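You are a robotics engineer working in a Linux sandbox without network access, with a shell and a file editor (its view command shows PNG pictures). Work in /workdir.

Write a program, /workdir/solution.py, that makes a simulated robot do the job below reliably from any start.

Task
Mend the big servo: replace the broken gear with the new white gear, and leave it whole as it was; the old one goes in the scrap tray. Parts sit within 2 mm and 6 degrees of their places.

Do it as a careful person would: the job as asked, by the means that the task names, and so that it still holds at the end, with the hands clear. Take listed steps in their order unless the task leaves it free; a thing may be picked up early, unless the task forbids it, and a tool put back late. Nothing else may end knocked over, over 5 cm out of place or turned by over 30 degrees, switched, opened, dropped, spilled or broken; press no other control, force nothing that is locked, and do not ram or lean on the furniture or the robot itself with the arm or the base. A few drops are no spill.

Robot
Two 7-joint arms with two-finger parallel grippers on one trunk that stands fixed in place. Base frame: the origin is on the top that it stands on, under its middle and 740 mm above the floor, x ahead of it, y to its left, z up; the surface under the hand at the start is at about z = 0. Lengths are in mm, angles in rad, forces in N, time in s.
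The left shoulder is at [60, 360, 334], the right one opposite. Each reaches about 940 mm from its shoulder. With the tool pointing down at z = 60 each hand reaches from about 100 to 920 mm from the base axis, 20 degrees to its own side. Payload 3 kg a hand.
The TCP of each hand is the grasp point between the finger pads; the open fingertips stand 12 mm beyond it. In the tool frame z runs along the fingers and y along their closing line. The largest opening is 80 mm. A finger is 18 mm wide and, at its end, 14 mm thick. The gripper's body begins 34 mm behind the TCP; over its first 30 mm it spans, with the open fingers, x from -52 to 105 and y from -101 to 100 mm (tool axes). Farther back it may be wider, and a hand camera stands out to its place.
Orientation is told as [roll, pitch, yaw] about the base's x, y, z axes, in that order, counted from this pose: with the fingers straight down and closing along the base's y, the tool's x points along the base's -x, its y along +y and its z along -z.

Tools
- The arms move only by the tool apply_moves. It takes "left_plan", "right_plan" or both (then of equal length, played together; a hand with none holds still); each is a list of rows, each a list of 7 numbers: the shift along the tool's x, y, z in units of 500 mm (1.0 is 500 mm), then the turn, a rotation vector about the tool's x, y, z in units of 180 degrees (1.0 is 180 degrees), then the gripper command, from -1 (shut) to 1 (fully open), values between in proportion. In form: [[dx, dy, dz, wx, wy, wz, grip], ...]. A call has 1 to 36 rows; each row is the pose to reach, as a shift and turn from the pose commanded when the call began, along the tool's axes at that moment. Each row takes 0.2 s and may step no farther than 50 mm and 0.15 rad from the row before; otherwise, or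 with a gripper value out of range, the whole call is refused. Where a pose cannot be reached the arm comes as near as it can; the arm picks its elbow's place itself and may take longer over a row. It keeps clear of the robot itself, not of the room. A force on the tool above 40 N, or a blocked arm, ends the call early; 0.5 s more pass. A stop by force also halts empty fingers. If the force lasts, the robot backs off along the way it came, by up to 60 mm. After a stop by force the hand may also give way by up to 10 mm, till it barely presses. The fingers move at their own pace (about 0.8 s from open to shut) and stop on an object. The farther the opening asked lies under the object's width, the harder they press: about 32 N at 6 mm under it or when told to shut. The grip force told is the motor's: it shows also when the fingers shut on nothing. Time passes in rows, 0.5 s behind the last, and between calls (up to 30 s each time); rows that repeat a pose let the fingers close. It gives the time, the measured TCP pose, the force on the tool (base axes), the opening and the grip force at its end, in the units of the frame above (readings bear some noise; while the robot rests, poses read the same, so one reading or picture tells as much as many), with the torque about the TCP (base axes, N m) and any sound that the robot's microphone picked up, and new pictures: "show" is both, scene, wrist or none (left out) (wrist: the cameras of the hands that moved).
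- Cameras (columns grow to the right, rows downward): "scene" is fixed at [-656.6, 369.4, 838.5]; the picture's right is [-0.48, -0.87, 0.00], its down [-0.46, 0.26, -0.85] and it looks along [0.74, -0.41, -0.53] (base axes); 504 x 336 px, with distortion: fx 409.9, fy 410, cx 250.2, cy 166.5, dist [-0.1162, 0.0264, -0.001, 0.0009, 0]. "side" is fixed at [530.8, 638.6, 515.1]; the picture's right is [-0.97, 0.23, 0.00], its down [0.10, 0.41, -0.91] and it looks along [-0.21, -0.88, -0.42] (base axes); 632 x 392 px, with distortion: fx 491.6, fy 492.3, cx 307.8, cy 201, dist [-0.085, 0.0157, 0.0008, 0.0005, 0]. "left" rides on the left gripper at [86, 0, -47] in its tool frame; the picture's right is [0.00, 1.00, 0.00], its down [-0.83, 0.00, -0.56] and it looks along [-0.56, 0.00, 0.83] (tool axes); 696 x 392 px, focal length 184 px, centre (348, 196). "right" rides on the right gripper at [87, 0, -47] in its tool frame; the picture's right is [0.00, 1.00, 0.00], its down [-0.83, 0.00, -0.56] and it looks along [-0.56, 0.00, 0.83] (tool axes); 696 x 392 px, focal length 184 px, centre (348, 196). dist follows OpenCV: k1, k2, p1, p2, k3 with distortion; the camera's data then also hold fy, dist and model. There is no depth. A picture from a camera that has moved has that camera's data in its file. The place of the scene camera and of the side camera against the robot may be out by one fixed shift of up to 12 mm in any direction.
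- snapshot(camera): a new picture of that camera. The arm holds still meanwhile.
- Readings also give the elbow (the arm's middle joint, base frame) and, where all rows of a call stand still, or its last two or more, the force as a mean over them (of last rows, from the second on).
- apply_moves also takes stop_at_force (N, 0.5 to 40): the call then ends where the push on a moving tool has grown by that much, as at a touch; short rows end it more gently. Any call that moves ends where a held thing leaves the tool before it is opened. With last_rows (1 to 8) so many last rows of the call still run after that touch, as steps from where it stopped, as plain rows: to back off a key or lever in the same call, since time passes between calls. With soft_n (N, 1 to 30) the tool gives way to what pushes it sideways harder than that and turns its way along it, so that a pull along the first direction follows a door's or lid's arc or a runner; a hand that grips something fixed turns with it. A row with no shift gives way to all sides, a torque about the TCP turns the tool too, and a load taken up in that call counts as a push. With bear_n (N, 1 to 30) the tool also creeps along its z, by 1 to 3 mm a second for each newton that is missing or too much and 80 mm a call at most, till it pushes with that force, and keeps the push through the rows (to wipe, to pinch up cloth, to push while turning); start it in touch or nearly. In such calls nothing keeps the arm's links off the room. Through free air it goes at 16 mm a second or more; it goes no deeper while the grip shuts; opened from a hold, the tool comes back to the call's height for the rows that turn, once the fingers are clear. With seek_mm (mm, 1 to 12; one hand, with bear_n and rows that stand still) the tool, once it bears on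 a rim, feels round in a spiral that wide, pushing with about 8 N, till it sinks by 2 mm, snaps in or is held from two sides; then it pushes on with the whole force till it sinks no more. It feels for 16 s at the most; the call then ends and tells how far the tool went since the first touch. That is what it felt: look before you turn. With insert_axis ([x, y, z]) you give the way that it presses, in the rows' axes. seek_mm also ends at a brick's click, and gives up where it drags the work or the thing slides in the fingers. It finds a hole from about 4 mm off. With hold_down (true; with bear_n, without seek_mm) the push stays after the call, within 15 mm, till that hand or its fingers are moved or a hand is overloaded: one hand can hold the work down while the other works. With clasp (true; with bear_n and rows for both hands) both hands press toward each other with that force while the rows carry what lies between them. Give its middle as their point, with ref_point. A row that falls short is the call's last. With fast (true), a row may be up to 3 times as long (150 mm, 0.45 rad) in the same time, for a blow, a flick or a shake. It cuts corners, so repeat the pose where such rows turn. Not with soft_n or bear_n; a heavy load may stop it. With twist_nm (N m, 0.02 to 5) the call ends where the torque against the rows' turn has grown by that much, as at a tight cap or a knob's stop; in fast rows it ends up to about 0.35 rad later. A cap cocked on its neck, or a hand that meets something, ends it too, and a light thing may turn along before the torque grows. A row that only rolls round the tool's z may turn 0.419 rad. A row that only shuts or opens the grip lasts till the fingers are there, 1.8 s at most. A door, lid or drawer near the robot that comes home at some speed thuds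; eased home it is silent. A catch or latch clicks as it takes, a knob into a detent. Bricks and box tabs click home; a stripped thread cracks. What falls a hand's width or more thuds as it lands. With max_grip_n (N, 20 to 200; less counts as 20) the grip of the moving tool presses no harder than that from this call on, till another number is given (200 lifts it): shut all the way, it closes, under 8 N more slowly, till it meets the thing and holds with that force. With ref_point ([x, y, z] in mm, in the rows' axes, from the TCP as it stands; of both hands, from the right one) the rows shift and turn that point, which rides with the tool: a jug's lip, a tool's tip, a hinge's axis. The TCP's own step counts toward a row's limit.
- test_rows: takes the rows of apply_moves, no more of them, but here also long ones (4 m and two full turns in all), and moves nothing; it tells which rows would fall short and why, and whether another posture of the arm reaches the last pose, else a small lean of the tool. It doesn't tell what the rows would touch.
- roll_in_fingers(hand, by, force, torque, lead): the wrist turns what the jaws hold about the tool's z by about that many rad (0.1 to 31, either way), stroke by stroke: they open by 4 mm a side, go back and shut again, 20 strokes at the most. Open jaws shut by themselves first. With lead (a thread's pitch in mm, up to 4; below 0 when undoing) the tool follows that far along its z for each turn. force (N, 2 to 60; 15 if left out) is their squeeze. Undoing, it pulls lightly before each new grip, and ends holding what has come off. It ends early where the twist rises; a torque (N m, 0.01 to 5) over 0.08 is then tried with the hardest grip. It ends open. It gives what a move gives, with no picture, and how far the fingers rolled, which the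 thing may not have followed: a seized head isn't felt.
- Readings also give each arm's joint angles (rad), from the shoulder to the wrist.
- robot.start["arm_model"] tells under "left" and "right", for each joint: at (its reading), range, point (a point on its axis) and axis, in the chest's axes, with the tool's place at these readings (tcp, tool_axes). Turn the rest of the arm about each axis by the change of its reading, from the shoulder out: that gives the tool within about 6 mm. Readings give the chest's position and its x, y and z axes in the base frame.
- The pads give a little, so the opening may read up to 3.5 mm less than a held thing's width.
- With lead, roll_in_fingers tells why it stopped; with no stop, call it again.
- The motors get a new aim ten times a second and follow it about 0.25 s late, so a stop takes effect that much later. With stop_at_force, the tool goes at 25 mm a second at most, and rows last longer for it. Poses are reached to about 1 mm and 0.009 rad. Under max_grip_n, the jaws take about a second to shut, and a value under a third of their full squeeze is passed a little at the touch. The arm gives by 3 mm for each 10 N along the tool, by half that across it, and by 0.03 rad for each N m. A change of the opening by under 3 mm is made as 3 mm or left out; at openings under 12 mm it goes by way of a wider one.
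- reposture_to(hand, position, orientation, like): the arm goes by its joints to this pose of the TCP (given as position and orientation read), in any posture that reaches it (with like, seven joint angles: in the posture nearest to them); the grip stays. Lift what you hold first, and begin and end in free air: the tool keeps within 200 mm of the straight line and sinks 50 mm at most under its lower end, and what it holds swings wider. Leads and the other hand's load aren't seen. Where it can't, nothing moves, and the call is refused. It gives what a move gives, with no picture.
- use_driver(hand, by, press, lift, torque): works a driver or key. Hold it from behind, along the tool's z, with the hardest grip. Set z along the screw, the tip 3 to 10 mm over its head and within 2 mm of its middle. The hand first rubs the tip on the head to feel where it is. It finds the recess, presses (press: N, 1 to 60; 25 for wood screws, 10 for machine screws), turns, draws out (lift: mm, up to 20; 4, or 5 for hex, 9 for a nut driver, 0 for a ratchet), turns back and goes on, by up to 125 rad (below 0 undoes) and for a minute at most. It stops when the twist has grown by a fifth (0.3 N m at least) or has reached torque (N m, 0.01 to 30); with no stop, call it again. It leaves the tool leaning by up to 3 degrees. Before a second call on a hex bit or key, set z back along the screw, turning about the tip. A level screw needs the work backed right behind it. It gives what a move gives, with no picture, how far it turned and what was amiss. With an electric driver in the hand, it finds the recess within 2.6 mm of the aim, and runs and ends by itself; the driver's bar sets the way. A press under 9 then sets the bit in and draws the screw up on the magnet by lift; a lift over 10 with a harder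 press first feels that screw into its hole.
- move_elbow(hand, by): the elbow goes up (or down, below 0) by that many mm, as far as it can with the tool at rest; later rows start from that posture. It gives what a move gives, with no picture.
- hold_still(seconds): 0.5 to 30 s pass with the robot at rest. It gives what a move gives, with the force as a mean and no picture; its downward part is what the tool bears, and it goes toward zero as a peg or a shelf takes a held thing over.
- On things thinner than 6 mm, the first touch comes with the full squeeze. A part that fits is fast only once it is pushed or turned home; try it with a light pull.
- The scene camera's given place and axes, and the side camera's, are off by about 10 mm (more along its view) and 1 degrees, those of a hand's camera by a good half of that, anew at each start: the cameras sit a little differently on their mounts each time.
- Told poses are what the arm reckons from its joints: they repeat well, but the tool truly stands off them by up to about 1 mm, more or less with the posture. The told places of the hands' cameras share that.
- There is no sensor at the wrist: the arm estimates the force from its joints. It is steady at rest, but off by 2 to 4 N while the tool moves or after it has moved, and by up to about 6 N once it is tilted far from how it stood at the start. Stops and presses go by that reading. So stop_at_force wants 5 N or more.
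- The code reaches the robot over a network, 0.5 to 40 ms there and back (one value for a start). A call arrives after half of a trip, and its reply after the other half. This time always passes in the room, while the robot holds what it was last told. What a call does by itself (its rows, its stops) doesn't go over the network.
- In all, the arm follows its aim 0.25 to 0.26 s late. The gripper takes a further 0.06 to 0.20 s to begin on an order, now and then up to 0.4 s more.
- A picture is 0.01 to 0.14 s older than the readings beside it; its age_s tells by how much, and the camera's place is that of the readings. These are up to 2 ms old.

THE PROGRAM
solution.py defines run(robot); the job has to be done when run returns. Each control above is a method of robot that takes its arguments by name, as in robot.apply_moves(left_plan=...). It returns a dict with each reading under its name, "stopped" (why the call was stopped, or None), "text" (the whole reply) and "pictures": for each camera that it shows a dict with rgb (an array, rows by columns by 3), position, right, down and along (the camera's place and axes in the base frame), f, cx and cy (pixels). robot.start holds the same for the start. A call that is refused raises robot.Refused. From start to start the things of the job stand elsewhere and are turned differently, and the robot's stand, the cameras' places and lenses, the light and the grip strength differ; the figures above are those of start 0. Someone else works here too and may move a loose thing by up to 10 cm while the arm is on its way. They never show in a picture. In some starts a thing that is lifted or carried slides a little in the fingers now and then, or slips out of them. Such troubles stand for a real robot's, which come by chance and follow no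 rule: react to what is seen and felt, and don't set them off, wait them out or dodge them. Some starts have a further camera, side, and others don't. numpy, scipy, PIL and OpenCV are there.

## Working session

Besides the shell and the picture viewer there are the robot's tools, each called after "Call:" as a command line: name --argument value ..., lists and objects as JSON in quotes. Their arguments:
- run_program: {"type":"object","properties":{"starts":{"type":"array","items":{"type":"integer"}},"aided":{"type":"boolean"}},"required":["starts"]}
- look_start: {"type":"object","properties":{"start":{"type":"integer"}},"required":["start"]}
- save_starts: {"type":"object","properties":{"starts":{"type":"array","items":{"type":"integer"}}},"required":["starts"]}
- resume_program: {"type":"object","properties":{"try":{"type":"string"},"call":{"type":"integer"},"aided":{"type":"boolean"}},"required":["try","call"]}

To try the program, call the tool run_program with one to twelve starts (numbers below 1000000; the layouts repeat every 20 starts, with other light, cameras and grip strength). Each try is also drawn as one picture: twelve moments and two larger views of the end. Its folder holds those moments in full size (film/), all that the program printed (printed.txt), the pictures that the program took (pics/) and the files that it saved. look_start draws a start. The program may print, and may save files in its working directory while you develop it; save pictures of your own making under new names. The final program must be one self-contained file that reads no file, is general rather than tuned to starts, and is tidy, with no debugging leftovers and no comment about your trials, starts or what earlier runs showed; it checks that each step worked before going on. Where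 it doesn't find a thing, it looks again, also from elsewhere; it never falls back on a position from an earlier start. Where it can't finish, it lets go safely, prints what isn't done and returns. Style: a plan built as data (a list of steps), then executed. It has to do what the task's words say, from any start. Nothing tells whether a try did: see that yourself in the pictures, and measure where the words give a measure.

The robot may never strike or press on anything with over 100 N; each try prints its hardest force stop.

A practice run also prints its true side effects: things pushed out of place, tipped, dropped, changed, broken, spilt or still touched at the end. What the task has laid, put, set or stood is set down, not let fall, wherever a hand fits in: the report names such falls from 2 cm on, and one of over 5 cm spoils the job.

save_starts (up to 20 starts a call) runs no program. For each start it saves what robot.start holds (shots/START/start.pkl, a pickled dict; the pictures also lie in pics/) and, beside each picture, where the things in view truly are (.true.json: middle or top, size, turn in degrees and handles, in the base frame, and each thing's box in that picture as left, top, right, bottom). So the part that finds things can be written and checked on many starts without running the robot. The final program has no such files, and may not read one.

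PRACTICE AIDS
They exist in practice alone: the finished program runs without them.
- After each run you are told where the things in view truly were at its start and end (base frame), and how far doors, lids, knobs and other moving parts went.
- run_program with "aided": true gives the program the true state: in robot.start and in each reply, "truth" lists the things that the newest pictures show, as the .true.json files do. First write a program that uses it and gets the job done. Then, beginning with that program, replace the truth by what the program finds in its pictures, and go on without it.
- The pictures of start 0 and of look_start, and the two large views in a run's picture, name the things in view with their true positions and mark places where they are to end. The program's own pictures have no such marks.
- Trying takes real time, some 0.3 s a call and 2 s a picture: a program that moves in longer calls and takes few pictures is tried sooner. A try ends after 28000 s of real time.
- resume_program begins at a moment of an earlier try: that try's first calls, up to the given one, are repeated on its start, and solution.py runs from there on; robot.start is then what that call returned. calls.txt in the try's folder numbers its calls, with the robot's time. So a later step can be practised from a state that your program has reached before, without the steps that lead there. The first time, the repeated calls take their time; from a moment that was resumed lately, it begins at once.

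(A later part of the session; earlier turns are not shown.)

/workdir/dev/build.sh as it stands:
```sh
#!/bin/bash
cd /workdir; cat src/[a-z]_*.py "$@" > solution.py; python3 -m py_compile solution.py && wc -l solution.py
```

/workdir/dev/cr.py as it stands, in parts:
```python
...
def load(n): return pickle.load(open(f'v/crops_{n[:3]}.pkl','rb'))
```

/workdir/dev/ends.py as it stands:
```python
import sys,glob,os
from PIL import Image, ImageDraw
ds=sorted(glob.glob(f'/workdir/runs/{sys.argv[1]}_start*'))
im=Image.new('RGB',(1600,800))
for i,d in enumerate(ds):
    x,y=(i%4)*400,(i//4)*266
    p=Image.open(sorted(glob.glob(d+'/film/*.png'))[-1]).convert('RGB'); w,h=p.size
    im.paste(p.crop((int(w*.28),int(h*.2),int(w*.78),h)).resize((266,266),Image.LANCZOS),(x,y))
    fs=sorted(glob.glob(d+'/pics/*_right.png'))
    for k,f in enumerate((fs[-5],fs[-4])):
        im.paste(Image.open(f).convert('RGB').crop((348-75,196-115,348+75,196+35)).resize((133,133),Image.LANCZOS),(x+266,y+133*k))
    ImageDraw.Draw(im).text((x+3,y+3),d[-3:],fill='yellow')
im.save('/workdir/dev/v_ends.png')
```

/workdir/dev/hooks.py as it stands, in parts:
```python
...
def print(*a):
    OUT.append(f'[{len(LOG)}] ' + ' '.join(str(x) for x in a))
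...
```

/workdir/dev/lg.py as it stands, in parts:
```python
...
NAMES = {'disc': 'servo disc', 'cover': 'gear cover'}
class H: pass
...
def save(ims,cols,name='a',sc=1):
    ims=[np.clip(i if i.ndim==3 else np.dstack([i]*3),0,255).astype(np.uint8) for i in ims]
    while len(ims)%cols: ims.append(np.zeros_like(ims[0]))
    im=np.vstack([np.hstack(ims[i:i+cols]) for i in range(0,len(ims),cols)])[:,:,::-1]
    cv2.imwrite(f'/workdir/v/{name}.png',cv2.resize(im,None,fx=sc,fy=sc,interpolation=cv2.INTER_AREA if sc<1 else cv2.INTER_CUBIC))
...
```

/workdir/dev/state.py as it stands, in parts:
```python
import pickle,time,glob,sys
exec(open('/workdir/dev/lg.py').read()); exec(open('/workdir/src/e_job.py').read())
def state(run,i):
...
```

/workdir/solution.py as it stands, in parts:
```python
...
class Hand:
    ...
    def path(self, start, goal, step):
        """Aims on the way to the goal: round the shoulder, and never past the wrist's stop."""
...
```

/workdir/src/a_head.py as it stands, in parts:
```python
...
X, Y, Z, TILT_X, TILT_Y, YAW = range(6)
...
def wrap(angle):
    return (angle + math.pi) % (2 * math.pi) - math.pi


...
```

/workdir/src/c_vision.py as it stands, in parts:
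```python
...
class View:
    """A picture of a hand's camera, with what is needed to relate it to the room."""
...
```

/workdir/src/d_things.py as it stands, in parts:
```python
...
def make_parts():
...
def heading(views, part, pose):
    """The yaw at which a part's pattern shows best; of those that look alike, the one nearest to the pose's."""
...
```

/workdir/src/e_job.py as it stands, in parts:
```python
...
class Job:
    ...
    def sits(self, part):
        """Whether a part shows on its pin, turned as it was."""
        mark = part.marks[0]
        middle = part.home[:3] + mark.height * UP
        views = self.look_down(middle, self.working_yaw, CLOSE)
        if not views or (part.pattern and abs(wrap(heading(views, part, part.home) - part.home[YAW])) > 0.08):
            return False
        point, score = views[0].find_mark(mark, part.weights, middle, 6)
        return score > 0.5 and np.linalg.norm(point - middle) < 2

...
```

```bash
cd /workdir && for s in 9 29 49 69 21 22 23 25; do echo "== $s"; grep -E "wedge |lean|setback|STOP|MOVED|SLID|sits disc" runs/070_start$s/out.txt | grep -v "ball bearing" | cut -c1-190; done; echo; tail -22 runs/070_start25/out.txt | cut -c1-200
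```

```text
== 9
[240] wedge 310.9548153515564 3.141592653589793 -16.76668352585739 True
[240] wedge 310.9548153515564 0 -4.159757117029642 True
[254] forced lean white gear 0.25 True
[343] forced lean brass gear -0.12 True
[427] forced lean output gear 0.57 True
[447]    SLID output gear [-7.4 -0.6 13.4  0. ] -> [-6.8 -0.  13.6  9. ] tilt 27 tcp [251.0, 56.0, 94.1] w 8.0 put_on/fetch/set_down/go/travel/play
[452]    SLID output gear [-6.8 -0.  13.6  9. ] -> [-7.3 -0.5 13.8  0. ] tilt 0 tcp [298.8, -118.4, 62.6] w 8.0 put_on/fetch/set_down/go/travel/play
[506] forced lean cover 0.57 False
[574] lean disc right 0.35
[654]   sits disc True true (203 -17 79 | 0 -90)
== 29
[233] wedge 316.00652604632216 3.141592653589793 -21.282394324226516 True
[233] wedge 316.00652604632216 0 -1.1303847699854614 True
[247] forced lean white gear 0.25 True
[297]    SLID white gear [ 1.1  1.4 12.4  0. ] -> [ 1.2 -0.5 12.8  0. ] tilt 0 tcp [280.5, -141.8, 108.8] w 9.9 put_on/go/travel/play
[300]    SLID white gear [ 1.2 -0.5 12.8  0. ] -> [ 0.6  1.3 11.7  0. ] tilt 0 tcp [245.4, -68.8, 76.7] w 9.9 put_on/go/travel/raise_elbow
[328] forced lean brass gear 0.25 True
[375]    SLID brass gear [-0.5  0.6 11.5  0. ] -> [ 0.   0.5 14.1  0.3] tilt 1 tcp [203.5, 2.0, 103.1] w 10.1 put_on/go/travel/play
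[397] forced lean output gear -0.12 True
[471] forced lean cover -0.12 True
[497]    SLID gear cover [1.3 1.1 9.4 0. ] -> [ 0.5  0.4 11.2  1. ] tilt 3 tcp [392.7, -185.6, 250.2] w 31.3 put_on/fetch/set_down/go/travel/play
[546]    SLID gear cover [-1.5  0.2  9.9  0. ] -> [ 0.3  0.8 10.4  0. ] tilt 0 tcp [203.8, -0.7, 125.4] w 31.3 put_on/go/travel/play
[596] lean disc right 0.25
[674]   sits disc True true (203 -17 79 | 0 -90)
== 49
[238] wedge 312.6295999293669 3.141592653589793 -17.936280762841022 True
[238] wedge 312.6295999293669 0 -0.8947867049618239 True
[252] forced lean white gear 0.25 True
[301]    STOP stopped in row 9 (right hand): the held thing left the tool [269.0, 135.8, 52.5] put_on/go/travel/play
[301]    SLID white gear [-0.3  0.5 12.   0. ] -> [-35.9 -13.2  41.7  60. ] tilt 180 tcp [269.0, 135.8, 52.5] w 0.0 put_on/go/travel/play
[301] setback: the white gear slipped from the fingers
[374]    SLID white gear [0.7 0.6 5.7 0. ] -> [-1.   0.2  5.8  0. ] tilt 0 tcp [299.0, -120.1, 15.8] w 24.0 put_on/fetch/set_down/lower/rise/move/play
[434] forced lean brass gear -0.12 True
[507] forced lean output gear 0.57 True
[526]    SLID output gear [-6.3  0.7 15.   0. ] -> [-6.2 -0.9 15.1  0. ] tilt 0 tcp [243.0, -120.8, 30.1] w 8.6 put_on/fetch/set_down/lower/rise/move/play
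[574] forced lean cover -0.12 True
[667]    MOVED output gear [203.0, -17.0, 74.0] -> [204.0, -17.0, 75.0] tilt 8 tcp [201.8, 1.0, 90.5] put_on/feel_on/lower/rise/move/play
[671]    MOVED output gear [204.0, -17.0, 75.0] -> [203.0, -17.0, 74.0] tilt 0 tcp [202.0, 0.4, 114.4] put_on/feel_on/rise/move/play
[695]    MOVED black gear [203.0, 2.0, 53.0] -> [203.0, 2.0, 53.0] tilt 4 tcp [202.2, 1.7, 76.3] put_on/feel_on/lower/rise/move/play
[700]    MOVED black gear [203.0, 2.0, 53.0] -> [203.0, 2.0, 53.0] tilt 0 tcp [203.0, 0.8, 74.3] put_on/feel_on/press_home/rise/move/play
[700]    MOVED brass gear [203.0, 2.0, 63.0] -> [203.0, 2.0, 63.0] tilt 0 tcp [203.0, 0.8, 74.3] put_on/feel_on/press_home/rise/move/play
[724] lean disc right 0.25
[795]   sits disc True true (203 -17 79 | 0 -89)
== 69
[132]    STOP stopped in row 3 (right hand): the held thing left the tool [203.0, -17.8, 106.6] take_off/fetch/take/rise/move/play
[132] setback: the output gear slipped from the fingers
[271] wedge 311.4888962958414 3.141592653589793 -16.997582929988937 True
[271] wedge 311.4888962958414 0 -3.111729315995433 True
[285] forced lean white gear 0.25 True
[353] forced lean brass gear -0.12 True
[429] forced lean output gear 0.57 True
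[496] forced lean cover -0.12 True
[677] lean disc right 0.25
[750]   sits disc True true (203 -17 79 | 0 -90)
== 21
[96]    SLID gear cover [-1.2 -0.1  9.4  0. ] -> [-1.6  0.  17.2  0.3] tilt 1 tcp [350.5, -253.6, 59.2] w 31.3 take_off/set_down/go/travel/play
[101] setback: something is in the way of the cover
[116] forced lean cover 0.25 True
[283] forced lean white gear -0.12 True
[303]    SLID white gear [ 1.3 -0.2 12.1  0. ] -> [ 0.6  0.1 14.5  0.3] tilt 1 tcp [408.0, -163.1, 196.5] w 10.3 put_on/fetch/set_down/go/travel/raise_elbow
[370] forced lean brass gear 0.35 True
[445] forced lean output gear -0.12 True
[534]    SLID gear cover [-0.7 -0.1  9.7  0. ] -> [-0.3  0.1 12.3  0. ] tilt 0 tcp [251.1, 48.7, 124.3] w 31.3 put_on/go/travel/play
[619]   sits disc True true (253 33 79 | 0 -90)
== 22
[140]    SLID brass gear [-0.1 -0.2 11.4  0. ] -> [-0.5 -0.3 13.6  0.3] tilt 1 tcp [202.7, 1.5, 97.6] w 10.5 take_off/fetch/take/rise/move/play
[198] forced lean white gear 0.57 True
[223]    SLID white gear [ 1.7 -0.1  7.2  8.3] -> [ 2.3 -0.2  6.4  6.7] tilt 20 tcp [100.9, 160.0, 15.4] w 24.1 put_on/fetch/set_down/lower/rise/move/play
[250]    STOP stopped in row 5 (right hand): the held thing left the tool [148.5, 98.9, 53.7] put_on/go/travel/play
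[250]    SLID white gear [ 0.2 -0.4 11.8  0. ] -> [-33.   24.2  48.9   0. ] tilt 0 tcp [148.5, 98.9, 53.7] w 0.0 put_on/go/travel/play
[250] setback: the white gear slipped from the fingers
[308] forced lean brass gear 0.25 True
[375] forced lean output gear 0.35 True
[448] forced lean cover 0.25 True
[575]   sits disc True true (203 -17 79 | 0 -90)
== 23
[47]    MOVED white gear [258.0, 193.0, 11.0] -> [239.0, 217.0, 11.0] tilt 0 tcp [252.6, 32.5, 127.7] take_off/fetch/take/go/travel/play
[229] forced lean white gear 0.25 True
[247]    SLID white gear [-4.4  0.2 13.9  0. ] -> [-4.8 -0.3 14.1  2. ] tilt 6 tcp [206.0, 111.5, 86.6] w 10.3 put_on/fetch/set_down/go/travel/play
[248]    SLID white gear [-4.8 -0.3 14.1  2. ] -> [-4.6 -0.  13.6  0. ] tilt 0 tcp [140.5, 139.0, 54.3] w 10.3 put_on/fetch/set_down/go/travel/play
[306] forced lean brass gear 0.35 True
[384] forced lean output gear 0.35 True
[452] forced lean cover -0.12 True
[585]   sits disc True true (253 33 79 | 0 -90)
== 25
[214] forced lean white gear 0.35 True
[286] forced lean brass gear 0.25 True
[360] forced lean output gear -0.12 True
[438] forced lean cover 0.57 True
[571]   sits disc True true (253 -17 79 | 0 -95)

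[465]   lower left 1.5 [122.  180.1  32.1] [-0.5 -1.1 -0.2]
[467]   let go (119.9 163.1 1.6 | 0 0 90.0)
[472]   inspect cover True (120.2 163.5 0.5 | 0 0 90.4) true (120 163 0 | 0 -90)
[472]       test 17 (row 6: the arm would meet the robot's body
[472]       test 15 (row 6: the arm would meet the robot's body
[487]   took cover right w 31.5 [17.3 -0.  23.4]
[517]    >> heard: snap
[520]   let go (253.4 -16.3 48.0 | 0 0 90.2)
[523]   mark [-0.1  0.1 -0. ] 1.02
[523]   sits cover True true (253 -17 48 | 0 -90)
[523] put_on disc
[527]   inspect disc True (320.2 -120.2 -0.1 | 0 0 118.9) true (320 -121 0 | 0 -61)
[544]   took disc right w 33.0 [-0.   0.  13.9]
[561]    >> heard: snap
[564]   let go (253.4 -16.3 79.0 | 0 0 90.1)
[571]   mark [-0.   0.7  0. ] 0.97
[571]   sits disc True true (253 -17 79 | 0 -95)
[571] scrap broken gear
[575]   tray True 2 (173.3 -207.8 0.0 | 0 0 99.8)
[579]   inspect broken gear True (182.3 -204.8 4.2 | 0 0 -169.8) true (182 -206 4 | 0 14)
[579] rest
[581] The servo is mended.
```

```bash
cd /workdir && cat dev/lg.py; cat > dev/q63.py <<'E'
exec(open('dev/lg.py').read())
import glob
L=pickle.load(open('runs/070_start25/log.pkl','rb'))
for i in range(540,572):
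    e=L[i-1]; t=[t for t in e.get('truth') or [] if t['name']=='servo disc']
    print(i,e['right_position'],np.degrees(e['right_orientation']).round(1),e['right_gripper_width'],t and (t[0]['centre'],t[0]['yaw'],t[0]['tilt']),'/'.join(e['stack'][1:4]))
E
python3 dev/q63.py; grep -h "sits disc" runs/0[4-7]*_start*/out.txt | sed -E 's/.*sits disc ([A-Za-z]+).*\| ([0-9]+) (-?[0-9]+)\)/\1 \3/' | sort | uniq -c
```

```text
import pickle,time,glob,sys
for f in sorted(glob.glob('/workdir/src/[a-d]_*.py')): exec(open(f).read())
NAMES = {'disc': 'servo disc', 'cover': 'gear cover'}
class H: pass
def pics(run):
    L=pickle.load(open(f'/workdir/runs/{run}/log.pkl','rb'))
    for i,e in enumerate(L):
        for k,p in e['pictures'].items():
            h=H(); h.mount=e['mount'] if i>40 else L[45]['mount']
            v=View({**p,'rgb':cv2.imdecode(p['rgb'],-1)},h)
            v.e=e; v.i=i+1; v.run=run; v.stack='/'.join(e['stack']); s=e['side']
            v.tcp=np.array(e[s+'_position']); v.R=Rotation.from_euler('xyz', e[s+'_orientation']).as_matrix() @ TOOL_DOWN
            v.truth={t['name']:t for t in e.get('truth') or [] if 'centre' in t}
            yield v
def top(v,xy,z,half=24,res=0.3):
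    g=np.arange(-half,half,res); G=np.stack(np.meshgrid(g+xy[0],g+xy[1],[z],indexing='ij'),-1)[:,:,0]
    px=v.project(G).astype(np.float32)
    return cv2.remap(v.rgb,px[...,0],px[...,1],cv2.INTER_CUBIC)
def gam(im,g=0.7): return 255*(np.clip(im,0,255)/255)**g
def lab(im,t):
    im=np.ascontiguousarray(np.clip(im if im.ndim==3 else np.dstack([im]*3),0,255).astype(np.uint8)); cv2.putText(im,t,(2,11),0,0.4,(255,255,0),1); return im
def save(ims,cols,name='a',sc=1):
    ims=[np.clip(i if i.ndim==3 else np.dstack([i]*3),0,255).astype(np.uint8) for i in ims]
    while len(ims)%cols: ims.append(np.zeros_like(ims[0]))
    im=np.vstack([np.hstack(ims[i:i+cols]) for i in range(0,len(ims),cols)])[:,:,::-1]
    cv2.imwrite(f'/workdir/v/{name}.png',cv2.resize(im,None,fx=sc,fy=sc,interpolation=cv2.INTER_AREA if sc<1 else cv2.INTER_CUBIC))
def target(v):
    P=v.e['poses']; c=v.camera()[0][:2] if 'look_down' in v.stack else v.tcp[:2]
    return min((k for k in P if P[k] is not None and P[k][2]<30),key=lambda k:np.linalg.norm(P[k][:2]-c))
RUNS=['016_start0']+[f'017_start{n}' for n in (1,2,4,5,6)]
def plot(D,names,w=1300,h=230,lim=330):
    im=np.full((h,w,3),255,np.uint8); D=np.array(D,float); cols=[(255,0,0),(0,0,0),(0,160,0),(0,0,255),(255,0,255),(0,190,190),(200,140,0)]
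    for g in range(-300,301,100): cv2.line(im,(0,int(h/2-g*h/2/lim)),(w,int(h/2-g*h/2/lim)),(200,200,200) if g else (120,120,120),1)
    for k in range(D.shape[1]):
        cv2.polylines(im,[np.c_[np.linspace(0,w,len(D)),h/2-D[:,k]*h/2/lim].astype(np.int32)],False,cols[k],1,cv2.LINE_AA); cv2.putText(im,names[k],(5+90*k,12),0,0.45,cols[k],1)
    return im
540 [320.0, -120.3, 15.9] [  0.    0.  119.3] 44.5 ([320.0, -121.0, 5.0], -61.0, 0) fetch/take/lower
541 [320.0, -120.3, 13.8] [  0.    0.  119.3] 44.5 ([320.0, -121.0, 5.0], -61.0, 0) fetch/take/lower
542 [320.0, -120.3, 13.8] [  0.    0.  119.3] 33.0 ([320.0, -121.0, 5.0], -61.0, 0) fetch/take/set_jaws
543 [319.7, -120.0, 18.0] [  0.    0.  119.3] 32.8 ([320.0, -121.0, 9.0], -61.0, 0) fetch/take/rise
544 [319.6, -120.8, 48.8] [  0.    0.  119.3] 33.0 ([319.0, -121.0, 40.0], -61.0, 0) fetch/take/rise
545 [266.3, -32.4, 113.4] [-0.2 -0.2 95.2] 32.8 ([266.0, -33.0, 105.0], -90.0, 0) go/travel/play
546 [252.7, -16.0, 115.2] [ 0.2 -0.1 90.4] 32.8 ([252.0, -16.0, 106.0], -95.0, 0) go/travel/play
547 [253.6, -15.8, 105.0] [ 0.1  0.  90.5] 32.8 ([253.0, -16.0, 96.0], -95.0, 0) feel_on/settle/move
548 [253.6, -17.0, 104.7] [ 0.1  0.  90.5] 32.8 ([253.0, -18.0, 96.0], -95.0, 0) feel_on/settle/move
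549 [253.5, -15.9, 105.0] [ 0.1  0.  90.5] 32.8 ([253.0, -16.0, 96.0], -95.0, 0) feel_on/settle/move
550 [253.5, -16.0, 104.9] [ 0.1  0.  90.5] 32.8 ([253.0, -17.0, 96.0], -95.0, 0) feel_on/settle/move
551 [253.5, -15.9, 104.9] [ 0.1  0.  90.5] 32.8 ([253.0, -17.0, 96.0], -95.0, 0) feel_on/settle/move
552 [252.7, -16.1, 103.3] [ 0.1  0.  90.5] 32.8 ([253.0, -17.0, 94.0], -95.0, 0) feel_on/lower/rise
553 [252.6, -16.0, 100.6] [ 0.1  0.  90.5] 32.8 ([252.0, -17.0, 92.0], -95.0, 0) feel_on/lower/rise
554 [252.8, -16.2, 99.0] [ 0.1  0.  90.5] 32.8 ([253.0, -17.0, 90.0], -95.0, 0) feel_on/lower/rise
555 [252.9, -16.2, 96.6] [ 0.1  0.  90.5] 32.8 ([253.0, -17.0, 88.0], -95.0, 0) feel_on/lower/rise
556 [253.0, -16.3, 94.9] [ 0.1  0.  90.5] 32.8 ([253.0, -17.0, 86.0], -95.0, 0) feel_on/lower/rise
557 [253.2, -15.8, 93.7] [ 0.1  0.  90.5] 32.8 ([253.0, -17.0, 85.0], -95.0, 0) feel_on/press_home/rise
558 [253.3, -15.6, 93.7] [ 0.1  0.  90.5] 32.8 ([253.0, -16.0, 85.0], -95.0, 0) feel_on/press_home/rise
559 [253.3, -15.8, 93.6] [-0.2  0.  90.6] 32.8 ([253.0, -17.0, 85.0], -95.0, 0) feel_on/press_home/rise
560 [253.4, -15.6, 93.4] [-0.3  0.  90.6] 32.8 ([253.0, -16.0, 85.0], -95.0, 0) feel_on/press_home/rise
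561 [253.3, -16.0, 92.6] [-0.2  0.  90.6] 32.8 ([253.0, -17.0, 84.0], -95.0, 0) feel_on/press_home/rise
562 [253.0, -15.9, 92.7] [-0.2  0.2 90.6] 32.8 ([253.0, -17.0, 84.0], -95.0, 0) relax/move/play
563 [253.0, -15.8, 92.6] [-0.2  0.2 90.6] 41.8 ([253.0, -17.0, 84.0], -95.0, 0) let_go/set_jaws/play
564 [252.5, -15.9, 127.5] [-0.2  0.2 90.6] 41.8 ([253.0, -17.0, 84.0], -95.0, 0) let_go/rise/move
565 [252.5, -15.8, 127.5] [-0.2  0.2 90.6] 79.8 ([253.0, -17.0, 84.0], -95.0, 0) set_jaws/play
566 [252.5, -15.8, 127.5] [-0.2  0.2 90.6] 79.8 ([253.0, -17.0, 84.0], -95.0, 0) sits/look_down/look_from
567 [253.4, -15.3, 127.6] [-0.2  0.2 90.6] 79.8 ([253.0, -17.0, 84.0], -95.0, 0) sits/look_down/look_from
568 [253.3, -15.3, 127.6] [-0.2  0.2 90.6] 79.8 ([253.0, -17.0, 84.0], -95.0, 0) sits/look_down/look_from
569 [253.4, -15.3, 127.6] [-0.2  0.2 90.6] 79.8 ([253.0, -17.0, 84.0], -95.0, 0) sits/look_down/look_from
570 [252.7, 51.4, 134.2] [ 0.  0. 90.] 79.8 ([253.0, -17.0, 84.0], -95.0, 0) sits/look_down/look_from
571 [252.7, 51.4, 134.2] [ 0.  0. 90.] 79.8 ([253.0, -17.0, 84.0], -95.0, 0) sits/look_down/look_from
      4 False -101
      1 False -104
      4 False -105
      2 False -108
      1 False -128
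      1 False -164
      1 False -76
      2 False -77
      4 False -81
      1 False -87
      1 False -94
      2 False -96
      1 False 169
      1 False 27
      1 False 86
      1 True -88
      9 True -89
    106 True -90
      9 True -91
      2 True -92
      1 True -93
      1 True -95
```

```bash
cd /workdir && cat > dev/q64.py <<'E'
exec(open('dev/lg.py').read())
import glob
P=make_parts(); out={'disc':[], 'cover':[]}
for d in sorted(glob.glob('runs/0[4-7]*_start*/log.pkl')):
    run=d.split('/')[1]
    try: L=pickle.load(open(d,'rb'))
    except Exception: continue
    for e in L:
        if e['pictures'] and 'sits' in e['stack'] and e['stack'][0]=='put_on' and 'locate' not in e['stack']:
            T={t['name']:t for t in e.get('truth') or [] if 'centre' in t}
            for n in ('disc','cover'):
                if e['poses'][n] is not None and (e['poses'][n]==e['homes'][n]).all() and NAMES[n] in T:
                    if n=='cover' and e['poses']['disc'][2]>40: continue
                    h=H(); h.mount=e['mount']; p=list(e['pictures'].values())[0]
                    v=View({**p,'rgb':cv2.imdecode(p['rgb'],-1)},h); home=e['homes'][n]
                    m=math.degrees(wrap(heading([v],P[n],home)-home[YAW])); out[n].append((m,T[NAMES[n]]['yaw']+90,run))
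for n,o in out.items():
    a=np.array([x[:2] for x in o]); k=np.abs(a[:,1])<8; err=a[k,0]-a[k,1]
    print(n,len(o),'err mean %.2f sd %.2f max %.2f'%(err.mean(),err.std(),np.abs(err).max()),'| measured >2.5:',[(round(m,1),t) for m,t,r in o if abs(m)>2.5 and abs(t)<8])
E
python3 dev/q64.py
```

```text
disc 138 err mean 0.09 sd 0.43 max 1.85 | measured >2.5: [(-3.2, -3.0), (-5.5, -6.0), (-4.5, -5.0)]
cover 129 err mean -0.02 sd 0.39 max 1.19 | measured >2.5: []
```

```bash
cd /workdir && python3 - <<'E'
p='src/e_job.py'; s=open(p).read()
a="- part.home[YAW])) > 0.08):"
assert s.count(a)==1
open(p,'w').write(s.replace(a,"- part.home[YAW])) > 0.06):"))
E
dev/build.sh && diff old/solution_069.py solution.py; grep -c -E "practice|truth|pickle" solution.py
```

```text
1487 solution.py
1092c1092
<         if not views or (part.pattern and abs(wrap(heading(views, part, part.home) - part.home[YAW])) > 0.08):
---
>         if not views or (part.pattern and abs(wrap(heading(views, part, part.home) - part.home[YAW])) > 0.06):
0
```

Call:
run_program --starts '[447,448,449,450,451,452,453,454,455,456,457,458]'

```text
start 447: the program ran to its end; ended at 688 s after 723 calls; force stops 0; side effects: none; picture: runs/071_start447/film.png
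truly, at the start (base frame, mm): white gear middle [232.0, 224.0, 15.0], turned -97.0 degrees; gear cover middle [253.0, 50.0, 63.0], turned -90.0 degrees; servo disc middle [253.0, 33.0, 84.0], turned -90.0 degrees; scrap tray top [289.0, -88.0, 4.0], turned 107.0 degrees; servo leaflet middle [527.0, -9.0, 133.0], turned -87.0 degrees; scrap tray middle [289.0, -88.0, 10.0], turned 107.0 degrees; number three rib middle [454.0, 476.0, 18.0], turned -180.0 degrees; number six rib middle [487.0, 483.0, 18.0], turned -180.0 degrees; number one rib middle [388.0, 472.0, 18.0], turned -180.0 degrees; number eight rib middle [421.0, 487.0, 18.0], turned -180.0 degrees; number five rib middle [355.0, 481.0, 18.0], turned -180.0 degrees; number nine rib middle [322.0, 490.0, 18.0], turned -180.0 degrees; number two rib middle [289.0, 474.0, 18.0], turned -180.0 degrees
truly, at the end (base frame, mm): white gear middle [253.0, 33.0, 58.0], turned -97.0 degrees; gear cover middle [253.0, 50.0, 63.0], turned -90.0 degrees; servo disc middle [253.0, 33.0, 84.0], turned -90.0 degrees; broken gear middle [282.0, -91.0, 9.0], turned 2.0 degrees; scrap tray top [289.0, -88.0, 4.0], turned 107.0 degrees
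The servo is mended.

start 448: the program ran to its end; ended at 553 s after 590 calls; force stops 0; side effects: none; picture: runs/071_start448/film.png
truly, at the start (base frame, mm): white gear middle [217.0, 238.0, 15.0], turned -92.0 degrees; gear cover middle [253.0, 50.0, 63.0], turned -90.0 degrees; servo disc middle [253.0, 33.0, 84.0], turned -90.0 degrees; scrap tray top [268.0, -113.0, 4.0], turned -163.0 degrees; servo leaflet middle [556.0, -49.0, 133.0], turned -87.0 degrees; number six rib middle [487.0, 483.0, 18.0], turned -180.0 degrees; number three rib middle [454.0, 476.0, 18.0], turned 180.0 degrees; number eight rib middle [421.0, 487.0, 18.0], turned -180.0 degrees; number one rib middle [388.0, 471.0, 18.0], turned 180.0 degrees
truly, at the end (base frame, mm): white gear middle [253.0, 33.0, 58.0], turned -93.0 degrees; gear cover middle [253.0, 50.0, 63.0], turned -90.0 degrees; servo disc middle [253.0, 33.0, 84.0], turned -90.0 degrees; broken gear middle [268.0, -113.0, 9.0], turned -73.0 degrees; scrap tray top [268.0, -113.0, 4.0], turned -163.0 degrees
The servo is mended.

start 449: the program ran to its end; ended at 641 s after 623 calls; force stops 0; side effects: none; picture: runs/071_start449/film.png
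truly, at the start (base frame, mm): white gear middle [255.0, 143.0, 15.0], turned -65.0 degrees; gear cover middle [203.0, 0.0, 63.0], turned -90.0 degrees; servo disc middle [203.0, -17.0, 84.0], turned -90.0 degrees; scrap tray top [148.0, -212.0, 4.0], turned -78.0 degrees; servo leaflet middle [460.0, -32.0, 133.0], turned -96.0 degrees
truly, at the end (base frame, mm): white gear middle [203.0, -17.0, 58.0], turned -64.0 degrees; gear cover middle [203.0, 0.0, 63.0], turned -90.0 degrees; servo disc middle [203.0, -17.0, 84.0], turned -90.0 degrees; broken gear middle [149.0, -213.0, 9.0], turned -132.0 degrees; scrap tray top [148.0, -212.0, 4.0], turned -78.0 degrees
The servo is mended.

start 450: the program ran to its end; ended at 635 s after 659 calls; force stops 0; side effects: none; picture: runs/071_start450/film.png
truly, at the start (base frame, mm): white gear middle [183.0, 217.0, 11.0], turned -105.0 degrees; gear cover middle [203.0, 50.0, 63.0], turned -90.0 degrees; servo disc middle [203.0, 33.0, 84.0], turned -90.0 degrees; scrap tray top [310.0, -43.0, 4.0], turned -68.0 degrees; servo leaflet middle [507.0, -69.0, 133.0], turned -96.0 degrees; number six rib middle [437.0, 483.0, 18.0], turned -180.0 degrees; number three rib middle [404.0, 476.0, 18.0], turned 180.0 degrees; number eight rib middle [371.0, 487.0, 18.0], turned -180.0 degrees; number one rib middle [338.0, 471.0, 18.0], turned 180.0 degrees; number five rib middle [305.0, 480.0, 18.0], turned -180.0 degrees; number nine rib middle [272.0, 489.0, 18.0], turned -180.0 degrees; number two rib middle [239.0, 474.0, 18.0], turned -180.0 degrees; scrap tray middle [310.0, -43.0, 10.0], turned -68.0 degrees
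truly, at the end (base frame, mm): white gear middle [203.0, 33.0, 58.0], turned -106.0 degrees; gear cover middle [203.0, 50.0, 63.0], turned -90.0 degrees; servo disc middle [203.0, 33.0, 84.0], turned -90.0 degrees; broken gear middle [317.0, -40.0, 9.0], turned -158.0 degrees; scrap tray top [310.0, -43.0, 4.0], turned -68.0 degrees
setback: the disc does not sit in its place
The servo is mended.

start 451: the program ran to its end; ended at 535 s after 567 calls; force stops 0; side effects: none; picture: runs/071_start451/film.png
truly, at the start (base frame, mm): white gear middle [254.0, 210.0, 11.0], turned -113.0 degrees; gear cover middle [253.0, 50.0, 63.0], turned -90.0 degrees; servo disc middle [253.0, 33.0, 84.0], turned -90.0 degrees; scrap tray top [318.0, -134.0, 4.0], turned -78.0 degrees; servo leaflet middle [519.0, -68.0, 133.0], turned -101.0 degrees; number six rib middle [487.0, 483.0, 18.0], turned -180.0 degrees; number three rib middle [454.0, 476.0, 18.0], turned -180.0 degrees; number eight rib middle [421.0, 487.0, 18.0], turned -180.0 degrees; number one rib middle [388.0, 472.0, 18.0], turned -180.0 degrees; number five rib middle [355.0, 481.0, 18.0], turned -180.0 degrees; number nine rib middle [322.0, 490.0, 18.0], turned -180.0 degrees; number two rib middle [289.0, 474.0, 18.0], turned -180.0 degrees
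truly, at the end (base frame, mm): white gear middle [253.0, 33.0, 58.0], turned -106.0 degrees; gear cover middle [253.0, 50.0, 63.0], turned -90.0 degrees; servo disc middle [253.0, 33.0, 84.0], turned -90.0 degrees; broken gear middle [318.0, -133.0, 9.0], turned -168.0 degrees; scrap tray top [318.0, -134.0, 4.0], turned -78.0 degrees
The servo is mended.

start 452: the program ran to its end; ended at 688 s after 704 calls; force stops 0; side effects: none; picture: runs/071_start452/film.png
truly, at the start (base frame, mm): white gear middle [304.0, 239.0, 15.0], turned -84.0 degrees; gear cover middle [253.0, 50.0, 63.0], turned -90.0 degrees; servo disc middle [253.0, 33.0, 84.0], turned -90.0 degrees; scrap tray top [337.0, -43.0, 4.0], turned -151.0 degrees; servo leaflet middle [537.0, 100.0, 133.0], turned -95.0 degrees; scrap tray middle [337.0, -43.0, 10.0], turned -151.0 degrees; number three rib middle [454.0, 476.0, 18.0], turned 180.0 degrees; number six rib middle [487.0, 483.0, 18.0], turned -180.0 degrees; number one rib middle [388.0, 471.0, 18.0], turned 180.0 degrees; number eight rib middle [421.0, 487.0, 18.0], turned -180.0 degrees; number five rib middle [355.0, 480.0, 18.0], turned -180.0 degrees; number nine rib middle [322.0, 489.0, 18.0], turned -180.0 degrees; number two rib middle [289.0, 474.0, 18.0], turned -180.0 degrees; number seven rib middle [256.0, 485.0, 18.0], turned -180.0 degrees
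truly, at the end (base frame, mm): white gear middle [253.0, 33.0, 58.0], turned -84.0 degrees; gear cover middle [253.0, 50.0, 63.0], turned -90.0 degrees; servo disc middle [253.0, 33.0, 84.0], turned -90.0 degrees; broken gear middle [333.0, -37.0, 9.0], turned -44.0 degrees; scrap tray top [337.0, -43.0, 4.0], turned -151.0 degrees
setback: the disc does not sit in its place
The servo is mended.

start 453: the program ran to its end; ended at 643 s after 622 calls; force stops 1, the hardest at 40 N; side effects: none; picture: runs/071_start453/film.png
truly, at the start (base frame, mm): white gear middle [233.0, 222.0, 15.0], turned -77.0 degrees; gear cover middle [253.0, 50.0, 63.0], turned -90.0 degrees; servo disc middle [253.0, 33.0, 84.0], turned -90.0 degrees; scrap tray top [188.0, -119.0, 4.0], turned -80.0 degrees; servo leaflet middle [534.0, 105.0, 133.0], turned -105.0 degrees; number six rib middle [487.0, 483.0, 18.0], turned -180.0 degrees; number three rib middle [454.0, 476.0, 18.0], turned -180.0 degrees; number eight rib middle [421.0, 487.0, 18.0], turned -180.0 degrees; number one rib middle [388.0, 472.0, 18.0], turned -180.0 degrees; number five rib middle [355.0, 481.0, 18.0], turned -180.0 degrees; number nine rib middle [322.0, 490.0, 18.0], turned -180.0 degrees; number two rib middle [289.0, 474.0, 18.0], turned -180.0 degrees
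truly, at the end (base frame, mm): white gear middle [253.0, 33.0, 58.0], turned -79.0 degrees; gear cover middle [253.0, 50.0, 63.0], turned -90.0 degrees; servo disc middle [253.0, 33.0, 84.0], turned -90.0 degrees; scrap tray top [188.0, -119.0, 4.0], turned -80.0 degrees
The servo is mended.

start 454: the program ran to its end; ended at 565 s after 568 calls; force stops 0; side effects: none; picture: runs/071_start454/film.png
truly, at the start (base frame, mm): white gear middle [267.0, 232.0, 11.0], turned -102.0 degrees; gear cover middle [253.0, 50.0, 63.0], turned -90.0 degrees; servo disc middle [253.0, 33.0, 84.0], turned -90.0 degrees; scrap tray top [256.0, -114.0, 4.0], turned -64.0 degrees; servo leaflet middle [509.0, 36.0, 133.0], turned -96.0 degrees; number six rib middle [487.0, 483.0, 18.0], turned -180.0 degrees; number three rib middle [454.0, 476.0, 18.0], turned 180.0 degrees; number eight rib middle [421.0, 487.0, 18.0], turned -180.0 degrees; number one rib middle [388.0, 471.0, 18.0], turned 180.0 degrees; scrap tray middle [256.0, -114.0, 10.0], turned -64.0 degrees; number five rib middle [355.0, 480.0, 18.0], turned -180.0 degrees
truly, at the end (base frame, mm): white gear middle [253.0, 33.0, 58.0], turned -42.0 degrees; gear cover middle [253.0, 50.0, 63.0], turned -90.0 degrees; servo disc middle [253.0, 33.0, 84.0], turned -90.0 degrees; broken gear middle [257.0, -113.0, 9.0], turned 26.0 degrees; scrap tray top [256.0, -114.0, 4.0], turned -64.0 degrees
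The servo is mended.

start 455: the program ran to its end; ended at 884 s after 900 calls; force stops 0; side effects: none; picture: runs/071_start455/film.png
truly, at the start (base frame, mm): white gear middle [243.0, 225.0, 15.0], turned -57.0 degrees; gear cover middle [253.0, 50.0, 63.0], turned -90.0 degrees; servo disc middle [253.0, 33.0, 84.0], turned -90.0 degrees; scrap tray top [241.0, -187.0, 4.0], turned -91.0 degrees; servo leaflet middle [517.0, -39.0, 133.0], turned -101.0 degrees; scrap tray middle [241.0, -187.0, 10.0], turned -91.0 degrees
truly, at the end (base frame, mm): white gear middle [253.0, 33.0, 58.0], turned -57.0 degrees; gear cover middle [253.0, 50.0, 63.0], turned -90.0 degrees; servo disc middle [253.0, 33.0, 84.0], turned -90.0 degrees; scrap tray top [241.0, -187.0, 4.0], turned -91.0 degrees
setback: the output gear slipped from the fingers
The servo is mended.

start 456: the program ran to its end; ended at 659 s after 639 calls; force stops 0; side effects: none; picture: runs/071_start456/film.png
truly, at the start (base frame, mm): white gear middle [273.0, 236.0, 16.0], turned -88.0 degrees; gear cover middle [253.0, 50.0, 63.0], turned -90.0 degrees; servo disc middle [253.0, 33.0, 84.0], turned -90.0 degrees; scrap tray top [275.0, -108.0, 4.0], turned 162.0 degrees; servo leaflet middle [477.0, 5.0, 133.0], turned -98.0 degrees; scrap tray middle [275.0, -108.0, 10.0], turned 162.0 degrees; number six rib middle [487.0, 483.0, 18.0], turned -180.0 degrees; number three rib middle [454.0, 476.0, 18.0], turned 180.0 degrees; number eight rib middle [421.0, 487.0, 18.0], turned -180.0 degrees; number one rib middle [388.0, 471.0, 18.0], turned 180.0 degrees; number five rib middle [355.0, 480.0, 18.0], turned -180.0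 degrees
truly, at the end (base frame, mm): white gear middle [253.0, 33.0, 58.0], turned -71.0 degrees; gear cover middle [253.0, 50.0, 63.0], turned -90.0 degrees; servo disc middle [253.0, 33.0, 84.0], turned -90.0 degrees; broken gear middle [274.0, -108.0, 9.0], turned -153.0 degrees; scrap tray top [275.0, -108.0, 4.0], turned 162.0 degrees
The servo is mended.

start 457: the program ran to its end; ended at 582 s after 586 calls; force stops 0; side effects: none; picture: runs/071_start457/film.png
truly, at the start (base frame, mm): white gear middle [280.0, 169.0, 11.0], turned -78.0 degrees; gear cover middle [203.0, 0.0, 63.0], turned -90.0 degrees; servo disc middle [203.0, -17.0, 84.0], turned -90.0 degrees; scrap tray top [192.0, -244.0, 4.0], turned -52.0 degrees; servo leaflet middle [471.0, -92.0, 133.0], turned -99.0 degrees; scrap tray middle [192.0, -244.0, 10.0], turned -52.0 degrees
truly, at the end (base frame, mm): white gear middle [203.0, -17.0, 58.0], turned -63.0 degrees; gear cover middle [203.0, 0.0, 63.0], turned -90.0 degrees; servo disc middle [203.0, -17.0, 84.0], turned -90.0 degrees; broken gear middle [185.0, -249.0, 9.0], turned -142.0 degrees; scrap tray top [192.0, -244.0, 4.0], turned -52.0 degrees
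The servo is mended.

start 458: the program ran to its end; ended at 576 s after 575 calls; force stops 0; side effects: none; picture: runs/071_start458/film.png
truly, at the start (base frame, mm): white gear middle [204.0, 194.0, 11.0], turned -99.0 degrees; gear cover middle [203.0, 50.0, 63.0], turned -90.0 degrees; servo disc middle [203.0, 33.0, 84.0], turned -90.0 degrees; scrap tray top [108.0, -119.0, 4.0], turned -59.0 degrees; servo leaflet middle [488.0, -1.0, 133.0], turned -103.0 degrees
truly, at the end (base frame, mm): white gear middle [203.0, 33.0, 58.0], turned -38.0 degrees; gear cover middle [203.0, 50.0, 63.0], turned -90.0 degrees; servo disc middle [203.0, 33.0, 84.0], turned -90.0 degrees; broken gear middle [107.0, -119.0, 9.0], turned 166.0 degrees; scrap tray top [108.0, -119.0, 4.0], turned -59.0 degrees
The servo is mended.
```

```bash
cd /workdir && cp solution.py old/solution_071.py && cp -r src old/src_071; python3 dev/ends.py 071; grep -v -E "apply_moves$|test_rows$|snapshot$|reposture_to$" runs/071_start453/calls.txt | head; python3 - <<'E'
from PIL import Image, ImageDraw
import glob, os
fs=sorted(glob.glob('runs/071_start455/pics/*_right.png'))[17:]
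print(len(fs))
W,H=145,122
im=Image.new('RGB',(W*11,H*((len(fs)+10)//11)))
for i,f in enumerate(fs):
    p=Image.open(f).convert('RGB').crop((348-90,196-130,348+90,196+22)).resize((W,H),Image.LANCZOS)
    ImageDraw.Draw(p).text((3,3),os.path.basename(f)[:3],fill='yellow')
    im.paste(p,((i%11)*W,(i//11)*H))
im.save('dev/v_455.png')
E
```

```text
83
```

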